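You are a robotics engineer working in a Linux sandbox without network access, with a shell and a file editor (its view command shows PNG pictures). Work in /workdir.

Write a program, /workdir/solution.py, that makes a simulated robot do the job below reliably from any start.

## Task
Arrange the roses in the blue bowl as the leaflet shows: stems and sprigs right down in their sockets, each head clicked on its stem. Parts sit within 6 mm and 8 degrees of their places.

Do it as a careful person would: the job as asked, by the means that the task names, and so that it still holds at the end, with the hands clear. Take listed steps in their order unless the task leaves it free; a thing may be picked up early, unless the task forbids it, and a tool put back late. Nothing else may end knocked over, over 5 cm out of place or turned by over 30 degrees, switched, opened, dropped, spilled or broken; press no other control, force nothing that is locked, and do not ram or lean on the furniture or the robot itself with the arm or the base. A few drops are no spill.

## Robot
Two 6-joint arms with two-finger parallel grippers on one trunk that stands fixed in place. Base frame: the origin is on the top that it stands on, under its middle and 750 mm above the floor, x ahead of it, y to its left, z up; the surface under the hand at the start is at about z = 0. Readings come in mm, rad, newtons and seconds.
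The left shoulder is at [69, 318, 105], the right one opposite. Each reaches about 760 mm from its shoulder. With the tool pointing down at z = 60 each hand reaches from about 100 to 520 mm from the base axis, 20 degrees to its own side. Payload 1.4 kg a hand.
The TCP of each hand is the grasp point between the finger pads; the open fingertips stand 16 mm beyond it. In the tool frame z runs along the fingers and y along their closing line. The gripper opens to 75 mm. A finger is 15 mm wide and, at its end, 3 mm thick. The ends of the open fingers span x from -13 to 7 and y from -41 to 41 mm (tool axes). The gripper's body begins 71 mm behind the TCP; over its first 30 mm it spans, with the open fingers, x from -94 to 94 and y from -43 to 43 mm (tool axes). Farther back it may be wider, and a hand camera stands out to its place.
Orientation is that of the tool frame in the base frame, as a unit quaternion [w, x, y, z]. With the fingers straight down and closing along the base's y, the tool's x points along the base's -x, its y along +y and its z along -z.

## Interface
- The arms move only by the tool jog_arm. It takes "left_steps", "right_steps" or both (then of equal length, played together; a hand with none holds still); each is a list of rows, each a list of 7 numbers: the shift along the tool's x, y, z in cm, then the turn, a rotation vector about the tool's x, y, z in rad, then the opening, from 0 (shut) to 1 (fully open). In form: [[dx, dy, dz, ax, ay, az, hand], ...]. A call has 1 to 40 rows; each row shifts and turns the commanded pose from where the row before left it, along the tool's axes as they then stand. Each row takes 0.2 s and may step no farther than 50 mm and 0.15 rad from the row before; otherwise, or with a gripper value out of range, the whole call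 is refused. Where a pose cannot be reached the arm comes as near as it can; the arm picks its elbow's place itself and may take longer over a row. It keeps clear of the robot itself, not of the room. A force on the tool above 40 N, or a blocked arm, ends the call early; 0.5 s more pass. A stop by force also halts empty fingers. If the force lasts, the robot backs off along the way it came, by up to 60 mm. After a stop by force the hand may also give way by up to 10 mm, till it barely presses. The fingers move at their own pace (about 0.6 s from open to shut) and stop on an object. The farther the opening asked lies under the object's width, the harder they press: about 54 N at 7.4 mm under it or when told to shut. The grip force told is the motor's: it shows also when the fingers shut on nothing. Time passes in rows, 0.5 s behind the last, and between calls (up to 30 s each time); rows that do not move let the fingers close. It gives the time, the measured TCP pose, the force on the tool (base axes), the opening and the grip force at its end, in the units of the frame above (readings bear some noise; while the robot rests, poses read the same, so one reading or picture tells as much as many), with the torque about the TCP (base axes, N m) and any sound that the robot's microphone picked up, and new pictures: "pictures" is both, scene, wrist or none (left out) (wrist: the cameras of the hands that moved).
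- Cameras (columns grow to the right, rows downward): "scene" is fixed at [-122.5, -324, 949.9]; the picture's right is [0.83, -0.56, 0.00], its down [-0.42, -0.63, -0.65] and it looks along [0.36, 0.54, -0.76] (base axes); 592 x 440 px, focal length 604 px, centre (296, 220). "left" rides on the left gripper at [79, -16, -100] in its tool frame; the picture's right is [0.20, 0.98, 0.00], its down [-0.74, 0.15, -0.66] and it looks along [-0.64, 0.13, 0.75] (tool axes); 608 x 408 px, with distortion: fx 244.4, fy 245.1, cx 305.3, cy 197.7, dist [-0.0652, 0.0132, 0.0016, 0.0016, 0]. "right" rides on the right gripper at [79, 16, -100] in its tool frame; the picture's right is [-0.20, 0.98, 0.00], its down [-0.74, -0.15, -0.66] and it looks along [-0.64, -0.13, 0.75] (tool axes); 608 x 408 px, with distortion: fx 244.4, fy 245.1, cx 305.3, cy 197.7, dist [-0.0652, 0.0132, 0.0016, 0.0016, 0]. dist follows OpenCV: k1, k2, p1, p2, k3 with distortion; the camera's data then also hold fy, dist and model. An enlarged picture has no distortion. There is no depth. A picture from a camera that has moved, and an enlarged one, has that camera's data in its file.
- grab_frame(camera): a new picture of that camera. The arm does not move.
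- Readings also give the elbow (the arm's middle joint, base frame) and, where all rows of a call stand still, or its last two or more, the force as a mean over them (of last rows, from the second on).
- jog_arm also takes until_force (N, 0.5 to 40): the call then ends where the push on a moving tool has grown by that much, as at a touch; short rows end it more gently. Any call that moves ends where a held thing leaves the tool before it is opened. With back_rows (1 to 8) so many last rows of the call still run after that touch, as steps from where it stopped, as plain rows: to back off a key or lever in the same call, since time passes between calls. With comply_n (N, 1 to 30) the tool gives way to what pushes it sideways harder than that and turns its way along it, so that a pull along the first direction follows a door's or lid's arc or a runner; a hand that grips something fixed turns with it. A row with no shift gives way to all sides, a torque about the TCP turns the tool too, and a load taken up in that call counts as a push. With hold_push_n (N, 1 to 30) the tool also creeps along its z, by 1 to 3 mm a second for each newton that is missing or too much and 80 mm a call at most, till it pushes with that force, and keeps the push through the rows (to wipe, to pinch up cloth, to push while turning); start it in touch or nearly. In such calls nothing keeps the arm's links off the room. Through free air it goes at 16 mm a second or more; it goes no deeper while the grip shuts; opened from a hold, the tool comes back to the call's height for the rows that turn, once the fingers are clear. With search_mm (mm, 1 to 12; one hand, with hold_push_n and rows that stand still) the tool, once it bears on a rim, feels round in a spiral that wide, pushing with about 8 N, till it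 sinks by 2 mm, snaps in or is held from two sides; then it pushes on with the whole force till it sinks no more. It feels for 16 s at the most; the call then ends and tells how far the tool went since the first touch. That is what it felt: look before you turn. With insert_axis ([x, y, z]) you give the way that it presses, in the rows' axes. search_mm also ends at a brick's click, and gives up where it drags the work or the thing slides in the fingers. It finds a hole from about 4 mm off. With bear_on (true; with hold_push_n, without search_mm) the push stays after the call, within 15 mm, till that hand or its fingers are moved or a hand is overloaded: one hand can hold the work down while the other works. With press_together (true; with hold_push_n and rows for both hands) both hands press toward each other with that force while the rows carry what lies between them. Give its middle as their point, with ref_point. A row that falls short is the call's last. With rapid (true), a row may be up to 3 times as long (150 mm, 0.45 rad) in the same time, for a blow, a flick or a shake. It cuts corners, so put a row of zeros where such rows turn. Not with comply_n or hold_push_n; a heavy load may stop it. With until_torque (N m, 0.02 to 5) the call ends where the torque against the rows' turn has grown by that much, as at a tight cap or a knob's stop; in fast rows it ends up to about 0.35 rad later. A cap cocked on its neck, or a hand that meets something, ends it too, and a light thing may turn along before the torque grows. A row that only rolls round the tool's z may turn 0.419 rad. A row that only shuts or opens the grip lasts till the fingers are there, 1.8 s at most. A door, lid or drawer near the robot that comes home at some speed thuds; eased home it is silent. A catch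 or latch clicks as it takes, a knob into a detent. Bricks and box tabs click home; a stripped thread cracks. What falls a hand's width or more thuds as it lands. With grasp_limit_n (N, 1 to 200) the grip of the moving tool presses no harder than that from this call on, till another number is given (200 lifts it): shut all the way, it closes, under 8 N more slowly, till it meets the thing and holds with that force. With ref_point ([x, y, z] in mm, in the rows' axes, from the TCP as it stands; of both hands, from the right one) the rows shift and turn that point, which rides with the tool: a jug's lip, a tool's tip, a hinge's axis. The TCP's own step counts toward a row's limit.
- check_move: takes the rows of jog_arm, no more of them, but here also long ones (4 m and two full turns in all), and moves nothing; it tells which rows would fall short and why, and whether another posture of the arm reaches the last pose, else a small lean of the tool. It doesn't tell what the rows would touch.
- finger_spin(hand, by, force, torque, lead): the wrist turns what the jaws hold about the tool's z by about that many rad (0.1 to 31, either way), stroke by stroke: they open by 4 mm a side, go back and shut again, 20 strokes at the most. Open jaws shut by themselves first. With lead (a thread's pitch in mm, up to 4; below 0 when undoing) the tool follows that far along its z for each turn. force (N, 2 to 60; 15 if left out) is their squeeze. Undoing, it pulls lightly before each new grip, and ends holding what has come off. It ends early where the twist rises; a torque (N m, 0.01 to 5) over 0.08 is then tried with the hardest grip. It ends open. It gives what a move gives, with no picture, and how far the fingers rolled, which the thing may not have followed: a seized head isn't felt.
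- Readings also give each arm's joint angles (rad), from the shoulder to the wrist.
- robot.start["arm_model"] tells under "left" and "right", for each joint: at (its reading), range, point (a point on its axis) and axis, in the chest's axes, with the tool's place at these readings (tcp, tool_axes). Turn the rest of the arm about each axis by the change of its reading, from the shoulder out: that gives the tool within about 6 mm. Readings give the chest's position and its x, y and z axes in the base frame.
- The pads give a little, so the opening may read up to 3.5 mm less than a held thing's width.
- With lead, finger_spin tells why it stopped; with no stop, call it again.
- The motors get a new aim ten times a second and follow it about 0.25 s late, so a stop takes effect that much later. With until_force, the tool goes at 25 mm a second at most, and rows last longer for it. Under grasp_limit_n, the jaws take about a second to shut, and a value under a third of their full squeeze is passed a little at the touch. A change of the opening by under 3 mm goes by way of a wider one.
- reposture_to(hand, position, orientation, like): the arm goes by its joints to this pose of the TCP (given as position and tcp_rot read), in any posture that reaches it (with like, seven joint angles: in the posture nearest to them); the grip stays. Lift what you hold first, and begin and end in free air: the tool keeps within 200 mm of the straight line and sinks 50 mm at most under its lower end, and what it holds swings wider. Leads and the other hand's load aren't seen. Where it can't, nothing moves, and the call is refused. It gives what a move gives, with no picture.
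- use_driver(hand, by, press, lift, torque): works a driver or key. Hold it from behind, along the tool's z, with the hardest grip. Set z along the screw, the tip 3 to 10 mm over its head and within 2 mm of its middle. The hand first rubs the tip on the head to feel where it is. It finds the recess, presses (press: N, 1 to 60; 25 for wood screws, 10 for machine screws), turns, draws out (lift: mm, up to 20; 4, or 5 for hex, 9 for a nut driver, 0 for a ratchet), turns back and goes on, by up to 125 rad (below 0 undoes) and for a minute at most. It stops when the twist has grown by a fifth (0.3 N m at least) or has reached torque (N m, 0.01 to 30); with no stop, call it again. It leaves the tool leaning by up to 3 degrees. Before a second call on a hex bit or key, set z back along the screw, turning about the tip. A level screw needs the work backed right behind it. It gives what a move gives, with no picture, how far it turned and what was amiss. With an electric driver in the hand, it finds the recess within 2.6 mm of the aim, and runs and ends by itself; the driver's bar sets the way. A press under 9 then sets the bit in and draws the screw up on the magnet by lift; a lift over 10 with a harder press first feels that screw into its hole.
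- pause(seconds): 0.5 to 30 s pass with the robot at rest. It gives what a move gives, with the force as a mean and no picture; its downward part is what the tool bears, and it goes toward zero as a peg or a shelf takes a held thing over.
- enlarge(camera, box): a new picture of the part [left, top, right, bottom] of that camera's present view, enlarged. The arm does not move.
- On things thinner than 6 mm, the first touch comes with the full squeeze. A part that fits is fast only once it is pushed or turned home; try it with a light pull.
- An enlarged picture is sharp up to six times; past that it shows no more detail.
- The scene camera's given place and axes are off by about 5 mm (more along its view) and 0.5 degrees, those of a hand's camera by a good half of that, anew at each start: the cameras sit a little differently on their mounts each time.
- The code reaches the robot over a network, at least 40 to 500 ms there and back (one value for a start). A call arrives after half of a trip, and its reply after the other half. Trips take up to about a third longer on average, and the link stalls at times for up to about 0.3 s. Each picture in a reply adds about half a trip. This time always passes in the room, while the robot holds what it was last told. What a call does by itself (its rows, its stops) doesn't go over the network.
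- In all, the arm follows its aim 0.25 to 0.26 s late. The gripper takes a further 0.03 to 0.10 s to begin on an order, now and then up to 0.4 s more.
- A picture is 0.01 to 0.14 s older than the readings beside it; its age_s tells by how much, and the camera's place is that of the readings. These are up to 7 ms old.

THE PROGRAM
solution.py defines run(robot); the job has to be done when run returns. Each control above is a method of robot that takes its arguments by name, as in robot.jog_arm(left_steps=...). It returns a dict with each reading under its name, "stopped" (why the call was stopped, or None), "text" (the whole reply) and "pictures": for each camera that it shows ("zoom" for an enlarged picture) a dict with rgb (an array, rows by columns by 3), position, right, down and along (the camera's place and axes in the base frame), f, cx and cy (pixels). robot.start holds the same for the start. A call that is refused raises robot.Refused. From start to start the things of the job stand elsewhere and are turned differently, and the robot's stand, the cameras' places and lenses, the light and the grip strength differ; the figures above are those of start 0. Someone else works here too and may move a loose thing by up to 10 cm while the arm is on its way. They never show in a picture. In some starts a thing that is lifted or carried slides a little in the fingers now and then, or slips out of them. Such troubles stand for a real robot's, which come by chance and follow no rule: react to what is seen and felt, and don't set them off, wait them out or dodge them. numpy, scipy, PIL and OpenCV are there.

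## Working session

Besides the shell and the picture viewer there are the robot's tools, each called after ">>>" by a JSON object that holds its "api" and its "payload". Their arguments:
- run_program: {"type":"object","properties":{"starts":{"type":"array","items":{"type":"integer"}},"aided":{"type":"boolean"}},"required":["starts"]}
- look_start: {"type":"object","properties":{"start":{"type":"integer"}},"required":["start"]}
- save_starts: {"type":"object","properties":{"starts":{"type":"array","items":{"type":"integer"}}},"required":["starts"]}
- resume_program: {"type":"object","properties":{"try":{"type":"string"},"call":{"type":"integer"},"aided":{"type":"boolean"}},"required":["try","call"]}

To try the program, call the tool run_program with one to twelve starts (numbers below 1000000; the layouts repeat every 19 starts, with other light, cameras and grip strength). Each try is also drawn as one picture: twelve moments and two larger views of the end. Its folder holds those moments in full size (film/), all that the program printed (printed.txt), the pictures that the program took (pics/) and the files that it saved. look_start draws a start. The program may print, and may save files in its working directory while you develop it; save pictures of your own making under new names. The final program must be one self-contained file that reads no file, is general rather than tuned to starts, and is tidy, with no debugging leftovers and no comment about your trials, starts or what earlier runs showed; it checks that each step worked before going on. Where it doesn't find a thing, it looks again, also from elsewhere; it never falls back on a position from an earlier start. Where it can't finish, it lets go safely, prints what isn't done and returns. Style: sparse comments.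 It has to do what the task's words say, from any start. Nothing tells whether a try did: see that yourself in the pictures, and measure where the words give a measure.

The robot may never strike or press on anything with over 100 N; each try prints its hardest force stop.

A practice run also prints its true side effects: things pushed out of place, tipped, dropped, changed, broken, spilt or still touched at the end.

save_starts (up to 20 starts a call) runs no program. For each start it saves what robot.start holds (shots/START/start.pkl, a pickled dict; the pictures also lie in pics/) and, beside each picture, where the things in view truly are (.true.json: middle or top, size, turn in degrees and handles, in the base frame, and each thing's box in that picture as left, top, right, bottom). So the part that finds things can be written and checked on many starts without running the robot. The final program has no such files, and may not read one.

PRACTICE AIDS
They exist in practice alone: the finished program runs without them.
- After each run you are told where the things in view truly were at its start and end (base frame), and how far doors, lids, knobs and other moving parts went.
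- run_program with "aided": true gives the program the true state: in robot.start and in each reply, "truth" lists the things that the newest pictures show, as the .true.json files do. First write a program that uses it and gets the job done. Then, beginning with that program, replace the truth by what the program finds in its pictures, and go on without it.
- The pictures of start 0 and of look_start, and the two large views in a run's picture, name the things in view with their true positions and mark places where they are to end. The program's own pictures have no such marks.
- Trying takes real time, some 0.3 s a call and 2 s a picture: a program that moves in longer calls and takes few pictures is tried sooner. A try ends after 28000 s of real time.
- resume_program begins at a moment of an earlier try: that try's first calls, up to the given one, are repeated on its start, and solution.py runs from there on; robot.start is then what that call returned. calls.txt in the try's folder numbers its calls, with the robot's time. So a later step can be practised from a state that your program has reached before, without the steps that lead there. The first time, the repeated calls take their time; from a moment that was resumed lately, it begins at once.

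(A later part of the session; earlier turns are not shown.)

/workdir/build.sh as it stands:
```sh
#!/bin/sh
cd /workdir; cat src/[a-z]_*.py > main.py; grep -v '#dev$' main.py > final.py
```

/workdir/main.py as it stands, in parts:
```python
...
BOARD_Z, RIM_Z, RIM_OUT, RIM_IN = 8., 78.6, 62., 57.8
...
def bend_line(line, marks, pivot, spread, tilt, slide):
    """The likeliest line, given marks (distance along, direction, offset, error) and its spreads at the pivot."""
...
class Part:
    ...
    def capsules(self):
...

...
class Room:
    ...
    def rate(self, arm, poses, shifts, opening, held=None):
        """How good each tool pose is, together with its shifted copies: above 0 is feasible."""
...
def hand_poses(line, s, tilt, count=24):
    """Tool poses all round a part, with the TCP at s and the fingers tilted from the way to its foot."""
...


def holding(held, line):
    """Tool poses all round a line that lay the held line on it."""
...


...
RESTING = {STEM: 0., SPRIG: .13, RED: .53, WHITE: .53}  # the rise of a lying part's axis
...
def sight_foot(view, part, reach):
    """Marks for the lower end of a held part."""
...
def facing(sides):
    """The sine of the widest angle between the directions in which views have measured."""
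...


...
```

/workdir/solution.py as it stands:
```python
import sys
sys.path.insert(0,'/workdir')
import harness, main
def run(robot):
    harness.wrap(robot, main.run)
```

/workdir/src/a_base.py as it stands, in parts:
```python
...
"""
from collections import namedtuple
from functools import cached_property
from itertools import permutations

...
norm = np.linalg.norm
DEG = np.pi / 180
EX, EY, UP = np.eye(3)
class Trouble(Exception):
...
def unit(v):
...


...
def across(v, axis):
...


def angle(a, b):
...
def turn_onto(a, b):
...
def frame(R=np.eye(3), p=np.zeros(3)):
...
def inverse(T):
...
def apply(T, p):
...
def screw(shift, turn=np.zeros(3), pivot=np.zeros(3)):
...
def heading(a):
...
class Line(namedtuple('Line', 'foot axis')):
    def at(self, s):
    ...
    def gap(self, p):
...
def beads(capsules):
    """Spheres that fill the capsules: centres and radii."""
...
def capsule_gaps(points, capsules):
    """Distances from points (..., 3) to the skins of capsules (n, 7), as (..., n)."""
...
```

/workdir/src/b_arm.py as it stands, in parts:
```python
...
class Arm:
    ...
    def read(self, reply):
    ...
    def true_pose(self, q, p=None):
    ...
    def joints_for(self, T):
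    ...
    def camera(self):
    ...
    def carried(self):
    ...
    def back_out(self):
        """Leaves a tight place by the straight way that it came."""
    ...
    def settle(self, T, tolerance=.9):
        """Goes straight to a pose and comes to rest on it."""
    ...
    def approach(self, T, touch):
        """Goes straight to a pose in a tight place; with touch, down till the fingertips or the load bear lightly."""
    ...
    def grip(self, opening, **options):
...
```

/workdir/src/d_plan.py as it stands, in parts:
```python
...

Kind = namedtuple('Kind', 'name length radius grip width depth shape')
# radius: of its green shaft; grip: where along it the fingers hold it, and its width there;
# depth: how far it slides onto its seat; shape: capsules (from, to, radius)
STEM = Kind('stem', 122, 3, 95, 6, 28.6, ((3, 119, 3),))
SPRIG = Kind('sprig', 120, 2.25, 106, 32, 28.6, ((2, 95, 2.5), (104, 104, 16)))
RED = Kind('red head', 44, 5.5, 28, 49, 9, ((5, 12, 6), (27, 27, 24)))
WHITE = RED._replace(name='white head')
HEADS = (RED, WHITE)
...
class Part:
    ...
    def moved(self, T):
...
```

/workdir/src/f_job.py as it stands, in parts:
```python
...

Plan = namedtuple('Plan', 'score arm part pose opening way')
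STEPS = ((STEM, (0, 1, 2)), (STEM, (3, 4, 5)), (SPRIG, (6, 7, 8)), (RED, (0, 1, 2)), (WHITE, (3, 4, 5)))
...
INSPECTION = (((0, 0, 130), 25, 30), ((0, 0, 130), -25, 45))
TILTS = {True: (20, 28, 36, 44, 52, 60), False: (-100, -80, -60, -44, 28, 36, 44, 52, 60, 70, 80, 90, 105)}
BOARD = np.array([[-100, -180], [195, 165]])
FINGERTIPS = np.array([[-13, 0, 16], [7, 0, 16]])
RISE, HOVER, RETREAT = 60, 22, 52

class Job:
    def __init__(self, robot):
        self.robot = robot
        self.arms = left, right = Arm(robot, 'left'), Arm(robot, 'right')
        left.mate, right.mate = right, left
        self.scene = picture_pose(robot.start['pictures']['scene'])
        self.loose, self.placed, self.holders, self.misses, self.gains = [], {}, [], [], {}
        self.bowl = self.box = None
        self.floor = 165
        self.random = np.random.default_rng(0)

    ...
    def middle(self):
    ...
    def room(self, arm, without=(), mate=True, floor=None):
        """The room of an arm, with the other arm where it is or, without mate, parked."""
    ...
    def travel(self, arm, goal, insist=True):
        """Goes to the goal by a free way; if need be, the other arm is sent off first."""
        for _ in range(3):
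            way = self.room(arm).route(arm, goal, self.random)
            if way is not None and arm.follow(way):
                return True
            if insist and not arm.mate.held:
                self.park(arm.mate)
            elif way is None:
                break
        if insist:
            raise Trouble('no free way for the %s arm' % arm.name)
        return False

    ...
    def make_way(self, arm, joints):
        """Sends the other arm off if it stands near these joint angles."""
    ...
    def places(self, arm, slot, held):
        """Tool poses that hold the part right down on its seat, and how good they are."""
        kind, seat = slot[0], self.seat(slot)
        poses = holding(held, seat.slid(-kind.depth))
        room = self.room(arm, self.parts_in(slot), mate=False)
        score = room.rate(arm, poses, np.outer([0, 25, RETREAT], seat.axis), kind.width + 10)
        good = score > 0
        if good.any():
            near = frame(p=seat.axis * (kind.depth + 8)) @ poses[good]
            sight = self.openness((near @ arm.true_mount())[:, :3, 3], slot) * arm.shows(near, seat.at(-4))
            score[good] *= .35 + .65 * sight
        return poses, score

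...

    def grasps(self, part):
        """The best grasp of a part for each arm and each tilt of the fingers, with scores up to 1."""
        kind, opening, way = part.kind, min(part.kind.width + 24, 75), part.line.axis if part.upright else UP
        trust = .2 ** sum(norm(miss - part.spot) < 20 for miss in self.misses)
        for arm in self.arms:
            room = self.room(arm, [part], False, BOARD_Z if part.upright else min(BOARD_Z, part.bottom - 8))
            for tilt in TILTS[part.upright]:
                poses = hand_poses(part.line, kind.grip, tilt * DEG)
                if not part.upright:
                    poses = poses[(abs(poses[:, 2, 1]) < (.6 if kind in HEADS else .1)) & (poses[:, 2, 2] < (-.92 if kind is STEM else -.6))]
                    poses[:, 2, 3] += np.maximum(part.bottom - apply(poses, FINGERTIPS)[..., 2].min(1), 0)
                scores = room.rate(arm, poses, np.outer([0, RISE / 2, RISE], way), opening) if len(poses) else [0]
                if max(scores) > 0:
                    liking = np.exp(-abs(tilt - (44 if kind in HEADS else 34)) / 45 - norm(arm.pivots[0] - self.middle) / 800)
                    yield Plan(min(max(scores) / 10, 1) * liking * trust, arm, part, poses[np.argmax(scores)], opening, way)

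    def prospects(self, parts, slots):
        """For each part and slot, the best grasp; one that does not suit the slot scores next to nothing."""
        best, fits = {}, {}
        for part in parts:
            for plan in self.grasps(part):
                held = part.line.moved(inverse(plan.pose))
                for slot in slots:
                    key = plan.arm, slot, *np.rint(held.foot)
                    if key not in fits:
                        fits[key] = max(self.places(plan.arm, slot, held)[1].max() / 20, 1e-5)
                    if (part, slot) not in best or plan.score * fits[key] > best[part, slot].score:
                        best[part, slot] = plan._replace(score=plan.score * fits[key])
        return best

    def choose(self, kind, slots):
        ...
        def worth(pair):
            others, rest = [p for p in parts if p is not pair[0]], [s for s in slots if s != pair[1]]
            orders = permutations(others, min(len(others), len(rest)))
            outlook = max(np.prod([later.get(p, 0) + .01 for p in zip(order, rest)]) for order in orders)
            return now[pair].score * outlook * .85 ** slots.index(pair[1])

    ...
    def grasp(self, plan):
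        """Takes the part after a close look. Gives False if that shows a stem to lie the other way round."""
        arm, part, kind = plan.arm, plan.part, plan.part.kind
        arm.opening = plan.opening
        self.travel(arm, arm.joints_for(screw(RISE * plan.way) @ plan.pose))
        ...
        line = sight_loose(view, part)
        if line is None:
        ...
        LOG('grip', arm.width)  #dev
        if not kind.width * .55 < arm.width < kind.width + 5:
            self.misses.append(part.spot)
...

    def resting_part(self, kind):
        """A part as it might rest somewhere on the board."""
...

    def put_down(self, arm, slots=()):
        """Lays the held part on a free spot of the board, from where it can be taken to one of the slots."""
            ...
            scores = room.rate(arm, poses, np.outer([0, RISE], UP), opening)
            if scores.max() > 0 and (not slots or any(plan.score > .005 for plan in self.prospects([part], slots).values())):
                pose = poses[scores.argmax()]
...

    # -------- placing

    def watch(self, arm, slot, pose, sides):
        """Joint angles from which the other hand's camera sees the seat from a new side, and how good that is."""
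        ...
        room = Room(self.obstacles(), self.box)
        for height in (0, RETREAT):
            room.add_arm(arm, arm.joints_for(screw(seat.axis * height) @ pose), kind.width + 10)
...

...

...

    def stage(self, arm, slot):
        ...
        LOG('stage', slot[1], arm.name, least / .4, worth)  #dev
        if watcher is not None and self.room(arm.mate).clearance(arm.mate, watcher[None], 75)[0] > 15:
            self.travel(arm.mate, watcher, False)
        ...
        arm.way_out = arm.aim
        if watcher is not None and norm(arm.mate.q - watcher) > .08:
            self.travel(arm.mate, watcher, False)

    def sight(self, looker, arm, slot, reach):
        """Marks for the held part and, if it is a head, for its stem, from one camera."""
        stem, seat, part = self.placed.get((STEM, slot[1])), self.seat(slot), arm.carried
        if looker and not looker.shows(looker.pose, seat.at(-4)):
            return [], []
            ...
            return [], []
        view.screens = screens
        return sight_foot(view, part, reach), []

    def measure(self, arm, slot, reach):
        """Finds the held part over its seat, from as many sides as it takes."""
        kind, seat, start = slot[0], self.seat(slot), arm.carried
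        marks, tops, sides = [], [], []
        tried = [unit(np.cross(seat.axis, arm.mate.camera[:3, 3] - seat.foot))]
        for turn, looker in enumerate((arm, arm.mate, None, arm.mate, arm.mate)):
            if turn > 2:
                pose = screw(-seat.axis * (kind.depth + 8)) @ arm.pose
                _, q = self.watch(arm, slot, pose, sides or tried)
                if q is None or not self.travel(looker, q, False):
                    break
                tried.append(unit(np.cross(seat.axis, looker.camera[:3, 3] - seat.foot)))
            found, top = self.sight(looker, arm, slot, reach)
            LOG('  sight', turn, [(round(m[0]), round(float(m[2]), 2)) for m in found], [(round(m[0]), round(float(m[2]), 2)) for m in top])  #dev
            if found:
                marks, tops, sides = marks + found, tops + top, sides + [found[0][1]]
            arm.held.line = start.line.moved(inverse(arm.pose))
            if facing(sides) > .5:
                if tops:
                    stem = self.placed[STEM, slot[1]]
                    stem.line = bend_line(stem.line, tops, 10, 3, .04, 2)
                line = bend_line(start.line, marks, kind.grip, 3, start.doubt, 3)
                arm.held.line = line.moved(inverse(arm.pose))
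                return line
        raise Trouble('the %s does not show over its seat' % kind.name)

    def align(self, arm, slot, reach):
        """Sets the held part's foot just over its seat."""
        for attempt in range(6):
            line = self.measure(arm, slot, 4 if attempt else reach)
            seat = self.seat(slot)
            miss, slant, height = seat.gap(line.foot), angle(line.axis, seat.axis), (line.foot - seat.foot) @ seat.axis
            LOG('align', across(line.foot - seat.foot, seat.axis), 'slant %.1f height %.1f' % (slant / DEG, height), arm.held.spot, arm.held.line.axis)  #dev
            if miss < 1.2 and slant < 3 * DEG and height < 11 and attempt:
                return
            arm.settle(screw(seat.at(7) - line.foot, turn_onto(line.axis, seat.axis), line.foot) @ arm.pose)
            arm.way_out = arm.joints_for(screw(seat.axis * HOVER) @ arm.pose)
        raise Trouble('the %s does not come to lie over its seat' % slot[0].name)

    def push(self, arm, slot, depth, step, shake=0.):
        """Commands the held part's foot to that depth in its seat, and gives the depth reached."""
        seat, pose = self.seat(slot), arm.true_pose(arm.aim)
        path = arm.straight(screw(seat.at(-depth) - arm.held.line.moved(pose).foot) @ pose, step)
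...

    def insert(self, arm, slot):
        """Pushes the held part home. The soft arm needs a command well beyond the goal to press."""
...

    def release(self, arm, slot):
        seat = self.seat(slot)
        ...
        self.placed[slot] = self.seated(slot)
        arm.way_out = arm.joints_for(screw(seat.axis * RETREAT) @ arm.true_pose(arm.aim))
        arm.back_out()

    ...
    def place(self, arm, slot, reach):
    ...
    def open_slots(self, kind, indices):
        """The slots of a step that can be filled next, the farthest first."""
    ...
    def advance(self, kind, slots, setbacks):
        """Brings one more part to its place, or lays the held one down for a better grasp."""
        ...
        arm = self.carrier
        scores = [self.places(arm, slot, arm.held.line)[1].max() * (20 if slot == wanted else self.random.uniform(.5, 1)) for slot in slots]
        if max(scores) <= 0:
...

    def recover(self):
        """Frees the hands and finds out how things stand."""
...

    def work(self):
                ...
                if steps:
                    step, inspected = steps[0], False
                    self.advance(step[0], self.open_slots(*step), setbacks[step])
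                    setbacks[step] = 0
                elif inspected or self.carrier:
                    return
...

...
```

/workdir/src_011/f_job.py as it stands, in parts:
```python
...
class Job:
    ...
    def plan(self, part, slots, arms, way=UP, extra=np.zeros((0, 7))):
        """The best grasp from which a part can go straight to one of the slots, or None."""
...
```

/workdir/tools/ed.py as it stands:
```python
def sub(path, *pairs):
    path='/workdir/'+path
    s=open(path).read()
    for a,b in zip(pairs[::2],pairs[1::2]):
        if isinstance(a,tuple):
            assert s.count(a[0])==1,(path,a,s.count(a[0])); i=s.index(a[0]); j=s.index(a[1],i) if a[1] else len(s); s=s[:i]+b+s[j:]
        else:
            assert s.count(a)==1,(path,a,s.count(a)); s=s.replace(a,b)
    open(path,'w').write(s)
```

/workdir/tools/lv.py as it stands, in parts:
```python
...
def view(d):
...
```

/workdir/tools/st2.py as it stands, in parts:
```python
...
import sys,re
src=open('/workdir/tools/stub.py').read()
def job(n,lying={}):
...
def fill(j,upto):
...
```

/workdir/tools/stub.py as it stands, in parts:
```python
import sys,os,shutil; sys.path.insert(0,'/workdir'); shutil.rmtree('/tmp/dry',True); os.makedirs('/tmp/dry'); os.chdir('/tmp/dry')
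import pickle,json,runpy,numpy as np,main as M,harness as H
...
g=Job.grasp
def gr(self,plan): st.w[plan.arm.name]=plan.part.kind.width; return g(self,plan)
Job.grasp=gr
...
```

```bash
cd /workdir && python3 - <<'EOF'
import sys; sys.path.insert(0,'/workdir/tools')
from ed import sub
sub('src/a_base.py',"from collections import namedtuple","from collections import Counter, namedtuple")
sub('src/d_plan.py',
"'name length radius grip width depth shape'","'name length radius grip width depth retreat shape'",
"# depth: how far it slides onto its seat; shape","# depth: how far it slides onto its seat; retreat: how far the hand then draws back; shape",
"6, 28.6, ((3","6, 28.6, 52, ((3","32, 28.6, ((2","32, 28.6, 52, ((2","49, 9, ((5","49, 9, 38, ((5")
sub('src/f_job.py',
"RISE, HOVER, RETREAT = 60, 22, 52","RISE, HOVER = 60, 22",
"(20, 28, 36, 44, 52, 60), False","(12, 20, 28, 36, 44, 52, 60), False",
"        self.floor = 165\n","        self.floor, self.failures = 165, Counter()\n",
"np.outer([0, 25, RETREAT], seat.axis), kind.width + 10)","np.outer([0, 20, kind.retreat], seat.axis), kind.width + 10)",
"for height in (0, RETREAT)","for height in (0, kind.retreat)",
"screw(seat.axis * RETREAT)","screw(seat.axis * slot[0].retreat)",
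"""                        fits[key] = max(self.places(plan.arm, slot, held)[1].max() / 20, 1e-5)
""","""                        fits[key] = max(self.places(plan.arm, slot, held)[1].max() / 20 * self.promise(plan.arm, slot), 1e-7)
""",
"    def prospects(self",'''    def promise(self, arm, slot):
        """Less than 1 where the arm has failed before, or where the other arm stands too near to watch."""
        distance = norm((self.seat(slot).foot - arm.mate.pivots[0])[:2])
        return np.clip((distance - 170) / 80, .15, 1) * .5 ** self.failures[arm, slot]

    def prospects(self''',
"later.get(p, 0) + .01","later.get(p, 0) + .002",
"plan.score > .005 for","plan.score > 1e-6 for",
"        if watcher is not None and self.room(arm.mate)","        if worth > .8 and self.room(arm.mate)",
"        if watcher is not None and norm(","        if worth > .8 and norm(",
"""self.seat(slot), arm.carried
        if looker and""","""self.seat(slot), arm.carried
        if looker and""",
"""        view.screens = screens
        return sight_foot(view, part, reach), []""","""        view.screens = screens
        return sight_foot(view, arm.carried, reach), []""",
("    def measure(self","    def push("),'''    def measure(self, arm, slot, reach):
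        """Finds the held part over its seat, from as many sides as it takes. Gives the direction left unmeasured, or zero."""
        kind, seat = slot[0], self.seat(slot)
        marks, tops, sides = [], [], []
        tried = [unit(np.cross(seat.axis, arm.mate.camera[:3, 3] - seat.foot))]
        for turn, looker in enumerate((arm, arm.mate, None, arm.mate, arm.mate)):
            if turn > 2:
                worth, q = self.watch(arm, slot, screw(-seat.axis * (kind.depth + 8)) @ arm.pose, sides or tried)
                if worth < .8 or norm(q - looker.q) < .08 or not self.travel(looker, q, False):
                    break
                tried.append(unit(np.cross(seat.axis, looker.camera[:3, 3] - seat.foot)))
            found, top = self.sight(looker, arm, slot, reach)
            LOG('  sight', turn, [(round(m[0]), round(float(m[2]), 2)) for m in found], [(round(m[0]), round(float(m[2]), 2)) for m in top])  #dev
            if found:
                marks, tops, sides = marks + found, tops + top, sides + [found[0][1]]
            if facing(sides) > .5:
                break
        if not marks:
            raise Trouble('the %s does not show over its seat' % kind.name)
        if tops:
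            stem = self.placed[STEM, slot[1]]
            stem.line = bend_line(stem.line, tops, 10, 3, .04, 2)
        arm.held.line = bend_line(arm.carried.line, marks, kind.grip, 3, arm.held.doubt, 3).moved(inverse(arm.pose))
        return np.cross(seat.axis, sides[0]) * (facing(sides) <= .5)

    def align(self, arm, slot, reach, guess):
        """Sets the held part's foot just over its seat, off by the guess in a direction that could not be measured."""
        for attempt in range(6):
            offset = guess * self.measure(arm, slot, 4 if attempt else reach)
            line, seat = arm.carried.line, self.seat(slot)
            miss, slant, height = seat.gap(line.foot - offset), angle(line.axis, seat.axis), (line.foot - seat.foot) @ seat.axis
            LOG('align', across(line.foot - seat.foot, seat.axis), 'slant %.1f height %.1f' % (slant / DEG, height), arm.held.spot, arm.held.line.axis, offset if offset.any() else '')  #dev
            if miss < 1.2 and slant < 3 * DEG and height < 11 and attempt:
                return seat.foot + offset
            arm.settle(screw(seat.at(7) + offset - line.foot, turn_onto(line.axis, seat.axis), line.foot) @ arm.pose)
            arm.way_out = arm.joints_for(screw(seat.axis * (HOVER - 7)) @ arm.pose)
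        raise Trouble('the %s does not come to lie over its seat' % slot[0].name)

''',
"def push(self, arm, slot, depth","def push(self, arm, seat, depth",
"seat, pose = self.seat(slot), arm.true_pose(arm.aim)","pose = arm.true_pose(arm.aim)",
("    def insert(self","    def release("),'''    def insert(self, arm, seat):
        """Pushes the held part home. The soft arm needs a command well beyond the goal to press."""
        kind, arm.heard = arm.held.kind, ''
        self.push(arm, seat, -3, 2)
        if kind in HEADS:
            for depth, shake in ((8, 0), (13, 0), (18, 0), (18, .7), (24, 0), (30, .7)):
                reached = self.push(arm, seat, depth, 2, shake)
                if 'snap' in arm.heard:
                    return True
                if reached > kind.depth + 7 or shake and reached < 3:
                    break
            return False
        if self.push(arm, seat, 13, 2) < 9 and self.push(arm, seat, 15, 2, .7) < 10:
            return False
        return self.push(arm, seat, kind.depth + 6, 4) > kind.depth - 3 or self.push(arm, seat, kind.depth + 9, 4, .7) > kind.depth - 4

''',
"""        for _ in range(3):
            self.align(arm, slot, reach)
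            if self.insert(arm, slot):
""","""        for guess in (0, 2.3, -2.3, 4.6, -4.6):
            if self.insert(arm, Line(self.align(arm, slot, reach, guess), self.seat(slot).axis)):
""",
("        scores = [self.places(arm, slot, arm.held.line)[1].max() * (20","    def recover"),'''        scores = [self.places(arm, slot, arm.held.line)[1].max() * self.promise(arm, slot) * (9 if slot == wanted else 1) for slot in slots]
        slot = slots[np.argmax(scores)] if max(scores) > 0 else wanted
        self.failures[arm, slot] += 1
        if max(scores) > 0:
            self.place(arm, slot, 9 + 4 * (setbacks % 4))
        else:
            self.put_down(arm, slots)

''')
EOF
./build.sh; for n in 6 9; do python3 tools/stub.py $n; grep -E 'plan|TROUBLE|put|Error|line |stage 4' /tmp/dry/out.txt | cut -c1-150 | tail -12; done
```

```text
[186 244s cpu13] plan stem [452. 411.   8.] 0.12 left 20.00 4
[195 256s cpu13] stage 4 left 4.21 3.54
[212 285s cpu16] plan sprig [447. 342.   8.] 0.18 left 52.00 6
[236 318s cpu18] plan sprig [375. 352.   8.] 0.31 left 28.00 8
[258 348s cpu20] plan sprig [372. 176.   8.] 0.33 left 28.00 7
[284 392s cpu22] plan red head [446. 104.   8.] 0.74 left 44.00 2
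[307 426s cpu24] plan red head [446. 187.   8.] 0.45 left 44.00 1
[330 459s cpu25] plan red head [71. 89.  0.] 0.20 left 44.00 0
[353 498s cpu28] plan white head [363. 104.   8.] 0.48 left 52.00 5
[378 538s cpu29] plan white head [446. 270.   8.] 0.70 left 44.00 3
[401 573s cpu31] plan white head [280. 104.   8.] 0.01 right 52.00 4
[408 586s cpu31] stage 4 right 5.74 -inf
[185 240s cpu13] plan stem [452. 361.   8.] 0.49 left 28.00 4
[194 254s cpu14] stage 4 left 14.38 3.61
[209 278s cpu16] plan sprig [447. 292.   8.] 0.18 left 52.00 6
[231 309s cpu18] plan sprig [377. 299.   8.] 0.29 left 28.00 8
[253 339s cpu20] plan sprig [372. 126.   8.] 0.52 left 28.00 7
[277 378s cpu22] plan red head [ 88. 125.   0.] 0.36 left 44.00 0
[302 418s cpu24] plan red head [456. 124.   8.] 0.42 left 36.00 1
[325 453s cpu25] plan red head [446.  54.   8.] 0.28 right 44.00 2
[346 482s cpu28] plan white head [280.  54.   8.] 0.50 right 44.00 5
[367 510s cpu29] plan white head [446. 220.   8.] 0.75 left 44.00 3
[392 547s cpu30] plan white head [363.  54.   8.] 0.19 left 28.00 4
[401 566s cpu31] stage 4 left 7.17 3.69
```

```bash
cd /workdir && python3 - <<'EOF'
import sys; sys.path.insert(0,'/workdir/tools')
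from ed import sub
s=open('src/f_job.py').read().replace('self.failures','self.attempts').replace("has failed before","has tried before"); open('src/f_job.py','w').write(s)
sub('src/f_job.py',"""                    step, inspected = steps[0], False
                    self.advance(step[0], self.open_slots(*step), setbacks[step])
                    setbacks[step] = 0
""","""                    step, inspected, done = steps[0], False, len(self.placed)
                    self.advance(step[0], self.open_slots(*step), setbacks[step])
                    setbacks[step] = 0 if len(self.placed) > done else setbacks[step] + 1
""")
sub('tools/stub.py',"shutil.rmtree('/tmp/dry',True); os.makedirs('/tmp/dry'); os.chdir('/tmp/dry')","DRY=os.environ.get('DRY','/tmp/dry'); shutil.rmtree(DRY,True); os.makedirs(DRY); os.chdir(DRY)")
EOF
./build.sh; grep -h ' stock ' runs/011_start27/out.txt | head -1 | cut -c1-420
cat > /tmp/dr.sh <<'EOF'
#!/bin/bash
# dr.sh tag n [lying]
export DRY=/tmp/dry_$1; python3 /workdir/tools/stub.py $2 "${3:-{\}}" > /tmp/dry_$1.txt 2>&1
echo "== $1 $2: $(grep -c seated $DRY/out.txt) seated; $(tail -1 $DRY/out.txt | cut -d']' -f1); low: $(grep ' plan ' $DRY/out.txt | awk '$(NF-3)<0.12{printf "%s%s/%s%s:%s ",$5,$NF,substr($(NF-2),1,1),int($(NF-1)),$(NF-3)}') w: $(grep ' stage ' $DRY/out.txt | awk '$NF<2.5{printf "%s:%s ",$5,$NF}')"
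grep -E 'TROUBLE|put down|Error' $DRY/out.txt | cut -c1-160 | head -8
EOF
chmod +x /tmp/dr.sh
( for n in 0 2 3 4 5; do /tmp/dr.sh a $n; done > /tmp/o1.txt ) &
( /tmp/dr.sh b 8 "{2:((190,25,10),(0.03,1,.13))}"; /tmp/dr.sh b 8 "{2:((190,145,10),(0.03,-1,.13))}";  /tmp/dr.sh b 0 "{0:((-80,-90,11),(1,0,0)),1:((160,40,11),(-1,0,0))}"; /tmp/dr.sh b 1 "{0:((-90,-60,11),(0,1,0)),1:((140,30,11),(0,-1,0)),9:((-80,-120,10),(.85,0,.53))}" ) > /tmp/o2.txt; wait; cat /tmp/o1.txt /tmp/o2.txt
```

```text
[44 62s cpu19] stock 15 ste [238 346   8]; ste [394 349   8]; ste [498 347   8]; ste [289 348   8]; ste [445 346   8]; spr [461 237  13][0.74 0.68 0.02]; ste [341 346   8]; spr [417 113   8]; spr [422 286   8]; red [245  75  10]; red [490 123   9]; red [490  40   9]; whi [324  41   9]; whi [406  40  12]; whi [489 206   9]
== a 0: 15 seated; [418 595s cpu31; low:  w: 
== a 2: 15 seated; [469 646s cpu31; low:  w: 
[186 259s cpu12] TROUBLE no stem is to be seen
== a 3: 15 seated; [420 590s cpu30; low:  w: 
== a 4: 15 seated; [476 672s cpu33; low:  w: 
[332 468s cpu24] TROUBLE no red head is within reach
== a 5: 15 seated; [427 615s cpu30; low:  w: 
== b 8: 15 seated; [437 645s cpu35; low: sprig6/l105:0.00 sprig6/l90:0.00  w: 
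[266 378s cpu23] put down Line(foot=array([375.27, 247.51,  10.48]), axis=array([ 0.68, -0.72,  0.13])) 32 1.29
== b 8: 15 seated; [447 663s cpu36; low: sprig6/l80:0.00 sprig6/l80:0.02  w: 
[262 369s cpu23] TROUBLE there is no place to lay the sprig down
[264 371s cpu24] TROUBLE there is no place to lay the sprig down
[266 373s cpu24] TROUBLE there is no place to lay the sprig down
[268 374s cpu24] put down Line(foot=array([426.29, 200.82,  10.48]), axis=array([0.46, 0.88, 0.13])) 32 5.79
== b 0: 15 seated; [475 651s cpu34; low:  w: 
[159 201s cpu10] TROUBLE no stem is within reach
== b 1: 15 seated; [488 704s cpu33; low: stem5/l70:0.10 red2/r80:0.00 red2/l80:0.08  w: 
[191 262s cpu13] TROUBLE no stem is within reach
[387 544s cpu27] put down Line(foot=array([233.34, 103.11,  17.69]), axis=array([ 0.58, -0.62,  0.53])) 16 18.00
```

```bash
cd /workdir && python3 - <<'EOF'
import sys; sys.path.insert(0,'/workdir/tools')
from ed import sub
sub('src/f_job.py',
"'score arm part pose opening way'","'score arm part pose width way'",
("TILTS = {True","BOARD = "),"""UPRIGHT_TILTS = (12, 20, 28, 36, 44, 52, 60)
LYING_TILTS = (-105, -90, -75, -60, -44, 28, 36, 44, 52, 60, 70, 80, 90, 105)
""",
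"""        score = room.rate(arm, poses, np.outer([0, 20, kind.retreat], seat.axis), kind.width + 10)
""","""        if norm(held.at(kind.grip)) > 25:
            return poses, np.zeros(len(poses))
        score = room.rate(arm, poses, np.outer([0, 20, kind.retreat], seat.axis), kind.width + 10)
""",
("    def grasps(self","    def promise"),'''    def grasps(self, part):
        """The best grasp of a part for each arm and each tilt of the fingers, with scores up to 1."""
        kind, way = part.kind, part.line.axis if part.upright else UP
        trust = .2 ** sum(norm(miss - part.spot) < 20 for miss in self.misses)
        holds = [(kind.grip, kind.width, tilt) for tilt in (UPRIGHT_TILTS if part.upright else LYING_TILTS)]
        if not part.upright and kind not in HEADS:
            holds += [(s, 2 * kind.radius, tilt) for s in (62, 35) for tilt in (-105, -90, -75, 75, 90, 105)]
        for arm in self.arms:
            room = self.room(arm, [part], False, BOARD_Z if part.upright else min(BOARD_Z, part.bottom - 8))
            for s, width, tilt in holds:
                poses = hand_poses(part.line, s, tilt * DEG)
                if not part.upright:
                    poses = poses[(abs(poses[:, 2, 1]) < (.6 if kind in HEADS else .1)) & (poses[:, 2, 2] < (-.92 if width < 10 else -.6))]
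                    poses[:, 2, 3] += np.maximum(part.bottom - apply(poses, FINGERTIPS)[..., 2].min(1), 0)
                scores = room.rate(arm, poses, np.outer([0, RISE / 2, RISE], way), min(width + 24, 75)) if len(poses) else [0]
                if max(scores) > 0:
                    tilt = abs(tilt - (44 if kind in HEADS else 34)) if s == kind.grip else 100 + abs(abs(tilt) - 90) + 62 - s
                    liking = np.exp(-tilt / 45 - norm(arm.pivots[0] - self.middle) / 800)
                    yield Plan(min(max(scores) / 10, 1) * liking * trust, arm, part, poses[np.argmax(scores)], width, way)

''',
"arm.opening = plan.opening","arm.opening = min(plan.width + 24, 75)",
"if not kind.width * .55 < arm.width < kind.width + 5:","if not plan.width * .55 < arm.width < plan.width + 5:",
("    def resting_part(","    # -------- placing"),'''    def free_places(self, kind, room):
        """Ways in which a part could rest on the board, clear of all else."""
        parts = []
        for turn in self.random.uniform(0, 2 * np.pi, 2000):
            rise = 1 if kind in HEADS and self.random.random() < .5 else RESTING[kind]
            axis = heading(turn) * np.sqrt(1 - rise ** 2) + rise * UP
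            part = Part(kind, Line(np.r_[self.middle[:2] + self.random.uniform(*BOARD), 0] - axis * kind.length / 2, axis))
            part.line = part.line.moved(screw((BOARD_Z - part.bottom) * UP))
            centres, radii = beads(part.capsules())
            spots = centres[:, :2] - self.middle[:2]
            if (spots > BOARD[0]).all() and (spots < BOARD[1]).all() and (capsule_gaps(centres, room.capsules).min(1) - radii).min() > 12:
                parts.append(part)
        return parts[:150]

    def put_down(self, arm, slots=()):
        """Lays the held part on a free spot of the board, from where it can be taken to one of the slots."""
        kind, room, opening = arm.held.kind, self.room(arm, mate=False, floor=BOARD_Z - 6), min(arm.width + 16, 75)
        for drop, part in product((0, 16, 32, 55), self.free_places(kind, room)):
            poses = frame(p=drop * UP) @ holding(arm.held.line, part.line)
            scores = room.rate(arm, poses, np.outer([0, RISE], UP), opening)
            if scores.max() > 0 and (not slots or any(plan.score > .003 for plan in self.prospects([part], slots).values())):
                pose = poses[scores.argmax()]
                LOG('put down', part.line, drop, scores.max())  #dev
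                self.make_way(arm, arm.joints_for(pose[None]))
                self.travel(arm, arm.joints_for(screw(RISE * UP) @ pose))
                arm.approach(pose, True)
                arm.grip(opening)
                arm.held = None
                self.loose.append(part)
                return arm.back_out()
        raise Trouble('there is no place to lay the %s down' % kind.name)

''')
sub('src/a_base.py','import permutations','import permutations, product')
sub('tools/stub.py','=plan.part.kind.width;','=plan.width;')
EOF
./build.sh; cat > /tmp/m5.py <<'EOF'
import sys; sys.path[:0]=['/workdir','/workdir/tools']
from st2 import *; from main import *; import main
n=int(sys.argv[1])
for step in (1,2,3,4):
    j=job(n); fill(j,step); kind,idx=STEPS[step]; slots=[(kind,i) for i in idx]
    room=j.room(j.arms[0],mate=False); res=[]
    while len(res)<24:
        rise=RESTING[kind]; axis=heading(np.array(j.random.uniform(0,6.3)))*np.sqrt(1-rise**2)+rise*UP
        c=j.random.uniform((-170,-210),(200,190)); p=Part(kind,Line(np.r_[j.middle[:2]+c,0]-axis*kind.length/2,axis)); p.line=p.line.moved(screw((8-p.bottom)*UP))
        cs,r=beads(p.capsules())
        if (capsule_gaps(cs,room.capsules).min(1)-r).min()<0 or cs[:,0].max()>j.middle[0]+215: continue
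        P=j.prospects([p],slots); res.append((max([x.score for x in P.values()],default=0),c.round(),axis.round(1)))
    s=np.array([r[0] for r in res]); print(kind.name,'direct',(s>1e-4).sum(),'relay',((s>0)&(s<=1e-4)).sum(),'none',[(r[1].tolist(),r[2][:2].tolist()) for r in res if r[0]==0])
EOF
python3 /tmp/m5.py 0 & /tmp/dr.sh b 8 "{2:((149,45,11),(.74,.68,.1))}"; wait
```

```text
stem direct 5 relay 4 none [([100.0, 7.0], [-0.8, -0.6]), ([132.0, -209.0], [0.9, -0.4]), ([-158.0, 82.0], [0.6, -0.8]), ([-14.0, -199.0], [-0.3, 1.0]), ([84.0, 50.0], [1.0, -0.1]), ([-26.0, -156.0], [-0.4, -0.9]), ([154.0, -187.0], [0.1, 1.0]), ([63.0, 161.0], [0.8, 0.6]), ([59.0, 188.0], [-0.9, 0.4]), ([0.0, 93.0], [1.0, -0.3]), ([102.0, 74.0], [-0.9, 0.5]), ([-127.0, 82.0], [0.9, -0.4]), ([141.0, -183.0], [0.9, 0.4]), ([-11.0, 176.0], [-0.6, 0.8]), ([144.0, -152.0], [-0.8, -0.6])]
sprig direct 4 relay 7 none [([132.0, -209.0], [0.9, -0.4]), ([-158.0, 82.0], [0.6, -0.8]), ([-14.0, -199.0], [-0.3, 0.9]), ([84.0, 50.0], [1.0, -0.1]), ([-26.0, -156.0], [-0.4, -0.9]), ([63.0, 161.0], [0.8, 0.6]), ([59.0, 188.0], [-0.9, 0.4]), ([0.0, 93.0], [0.9, -0.3]), ([26.0, 104.0], [-1.0, 0.0]), ([102.0, 74.0], [-0.9, 0.5]), ([-127.0, 82.0], [0.9, -0.4]), ([-11.0, 176.0], [-0.6, 0.8]), ([-137.0, 183.0], [-1.0, -0.2])]
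red head direct 7 relay 0 none [([100.0, 7.0], [-0.7, -0.5]), ([132.0, -209.0], [0.8, -0.3]), ([-158.0, 82.0], [0.5, -0.7]), ([-14.0, -199.0], [-0.3, 0.8]), ([-28.0, 189.0], [-0.6, -0.6]), ([84.0, 50.0], [0.8, -0.1]), ([41.0, -81.0], [-0.5, 0.7]), ([-86.0, 39.0], [0.7, -0.5]), ([138.0, 105.0], [0.7, 0.4]), ([-59.0, 59.0], [-0.7, -0.4]), ([59.0, 188.0], [-0.8, 0.4]), ([0.0, 93.0], [0.8, -0.3]), ([26.0, 104.0], [-0.8, 0.0]), ([-127.0, 82.0], [0.8, -0.3]), ([188.0, -204.0], [0.8, -0.4]), ([101.0, 36.0], [0.8, 0.2]), ([96.0, -204.0], [0.8, 0.2])]
white head direct 6 relay 0 none [([100.0, 7.0], [-0.7, -0.5]), ([-158.0, 82.0], [0.5, -0.7]), ([-14.0, -199.0], [-0.3, 0.8]), ([78.0, 49.0], [0.6, 0.6]), ([-28.0, 189.0], [-0.6, -0.6]), ([84.0, 50.0], [0.8, -0.1]), ([24.0, -86.0], [-0.1, -0.8]), ([41.0, -81.0], [-0.5, 0.7]), ([-86.0, 39.0], [0.7, -0.5]), ([138.0, 105.0], [0.7, 0.4]), ([154.0, -187.0], [0.1, 0.8]), ([-59.0, 59.0], [-0.7, -0.4]), ([59.0, 188.0], [-0.8, 0.4]), ([0.0, 93.0], [0.8, -0.3]), ([26.0, 104.0], [-0.8, 0.0]), ([-127.0, 82.0], [0.8, -0.3]), ([188.0, -204.0], [0.8, -0.4]), ([101.0, 36.0], [0.8, 0.2])]
== b 8: 15 seated; [443 659s cpu37; low: sprig6/l105:0.00 sprig6/l80:0.01  w: 
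[266 379s cpu25] put down Line(foot=array([473.38, 298.65,  10.48]), axis=array([-0.32, -0.94,  0.13])) 0 1.81
```

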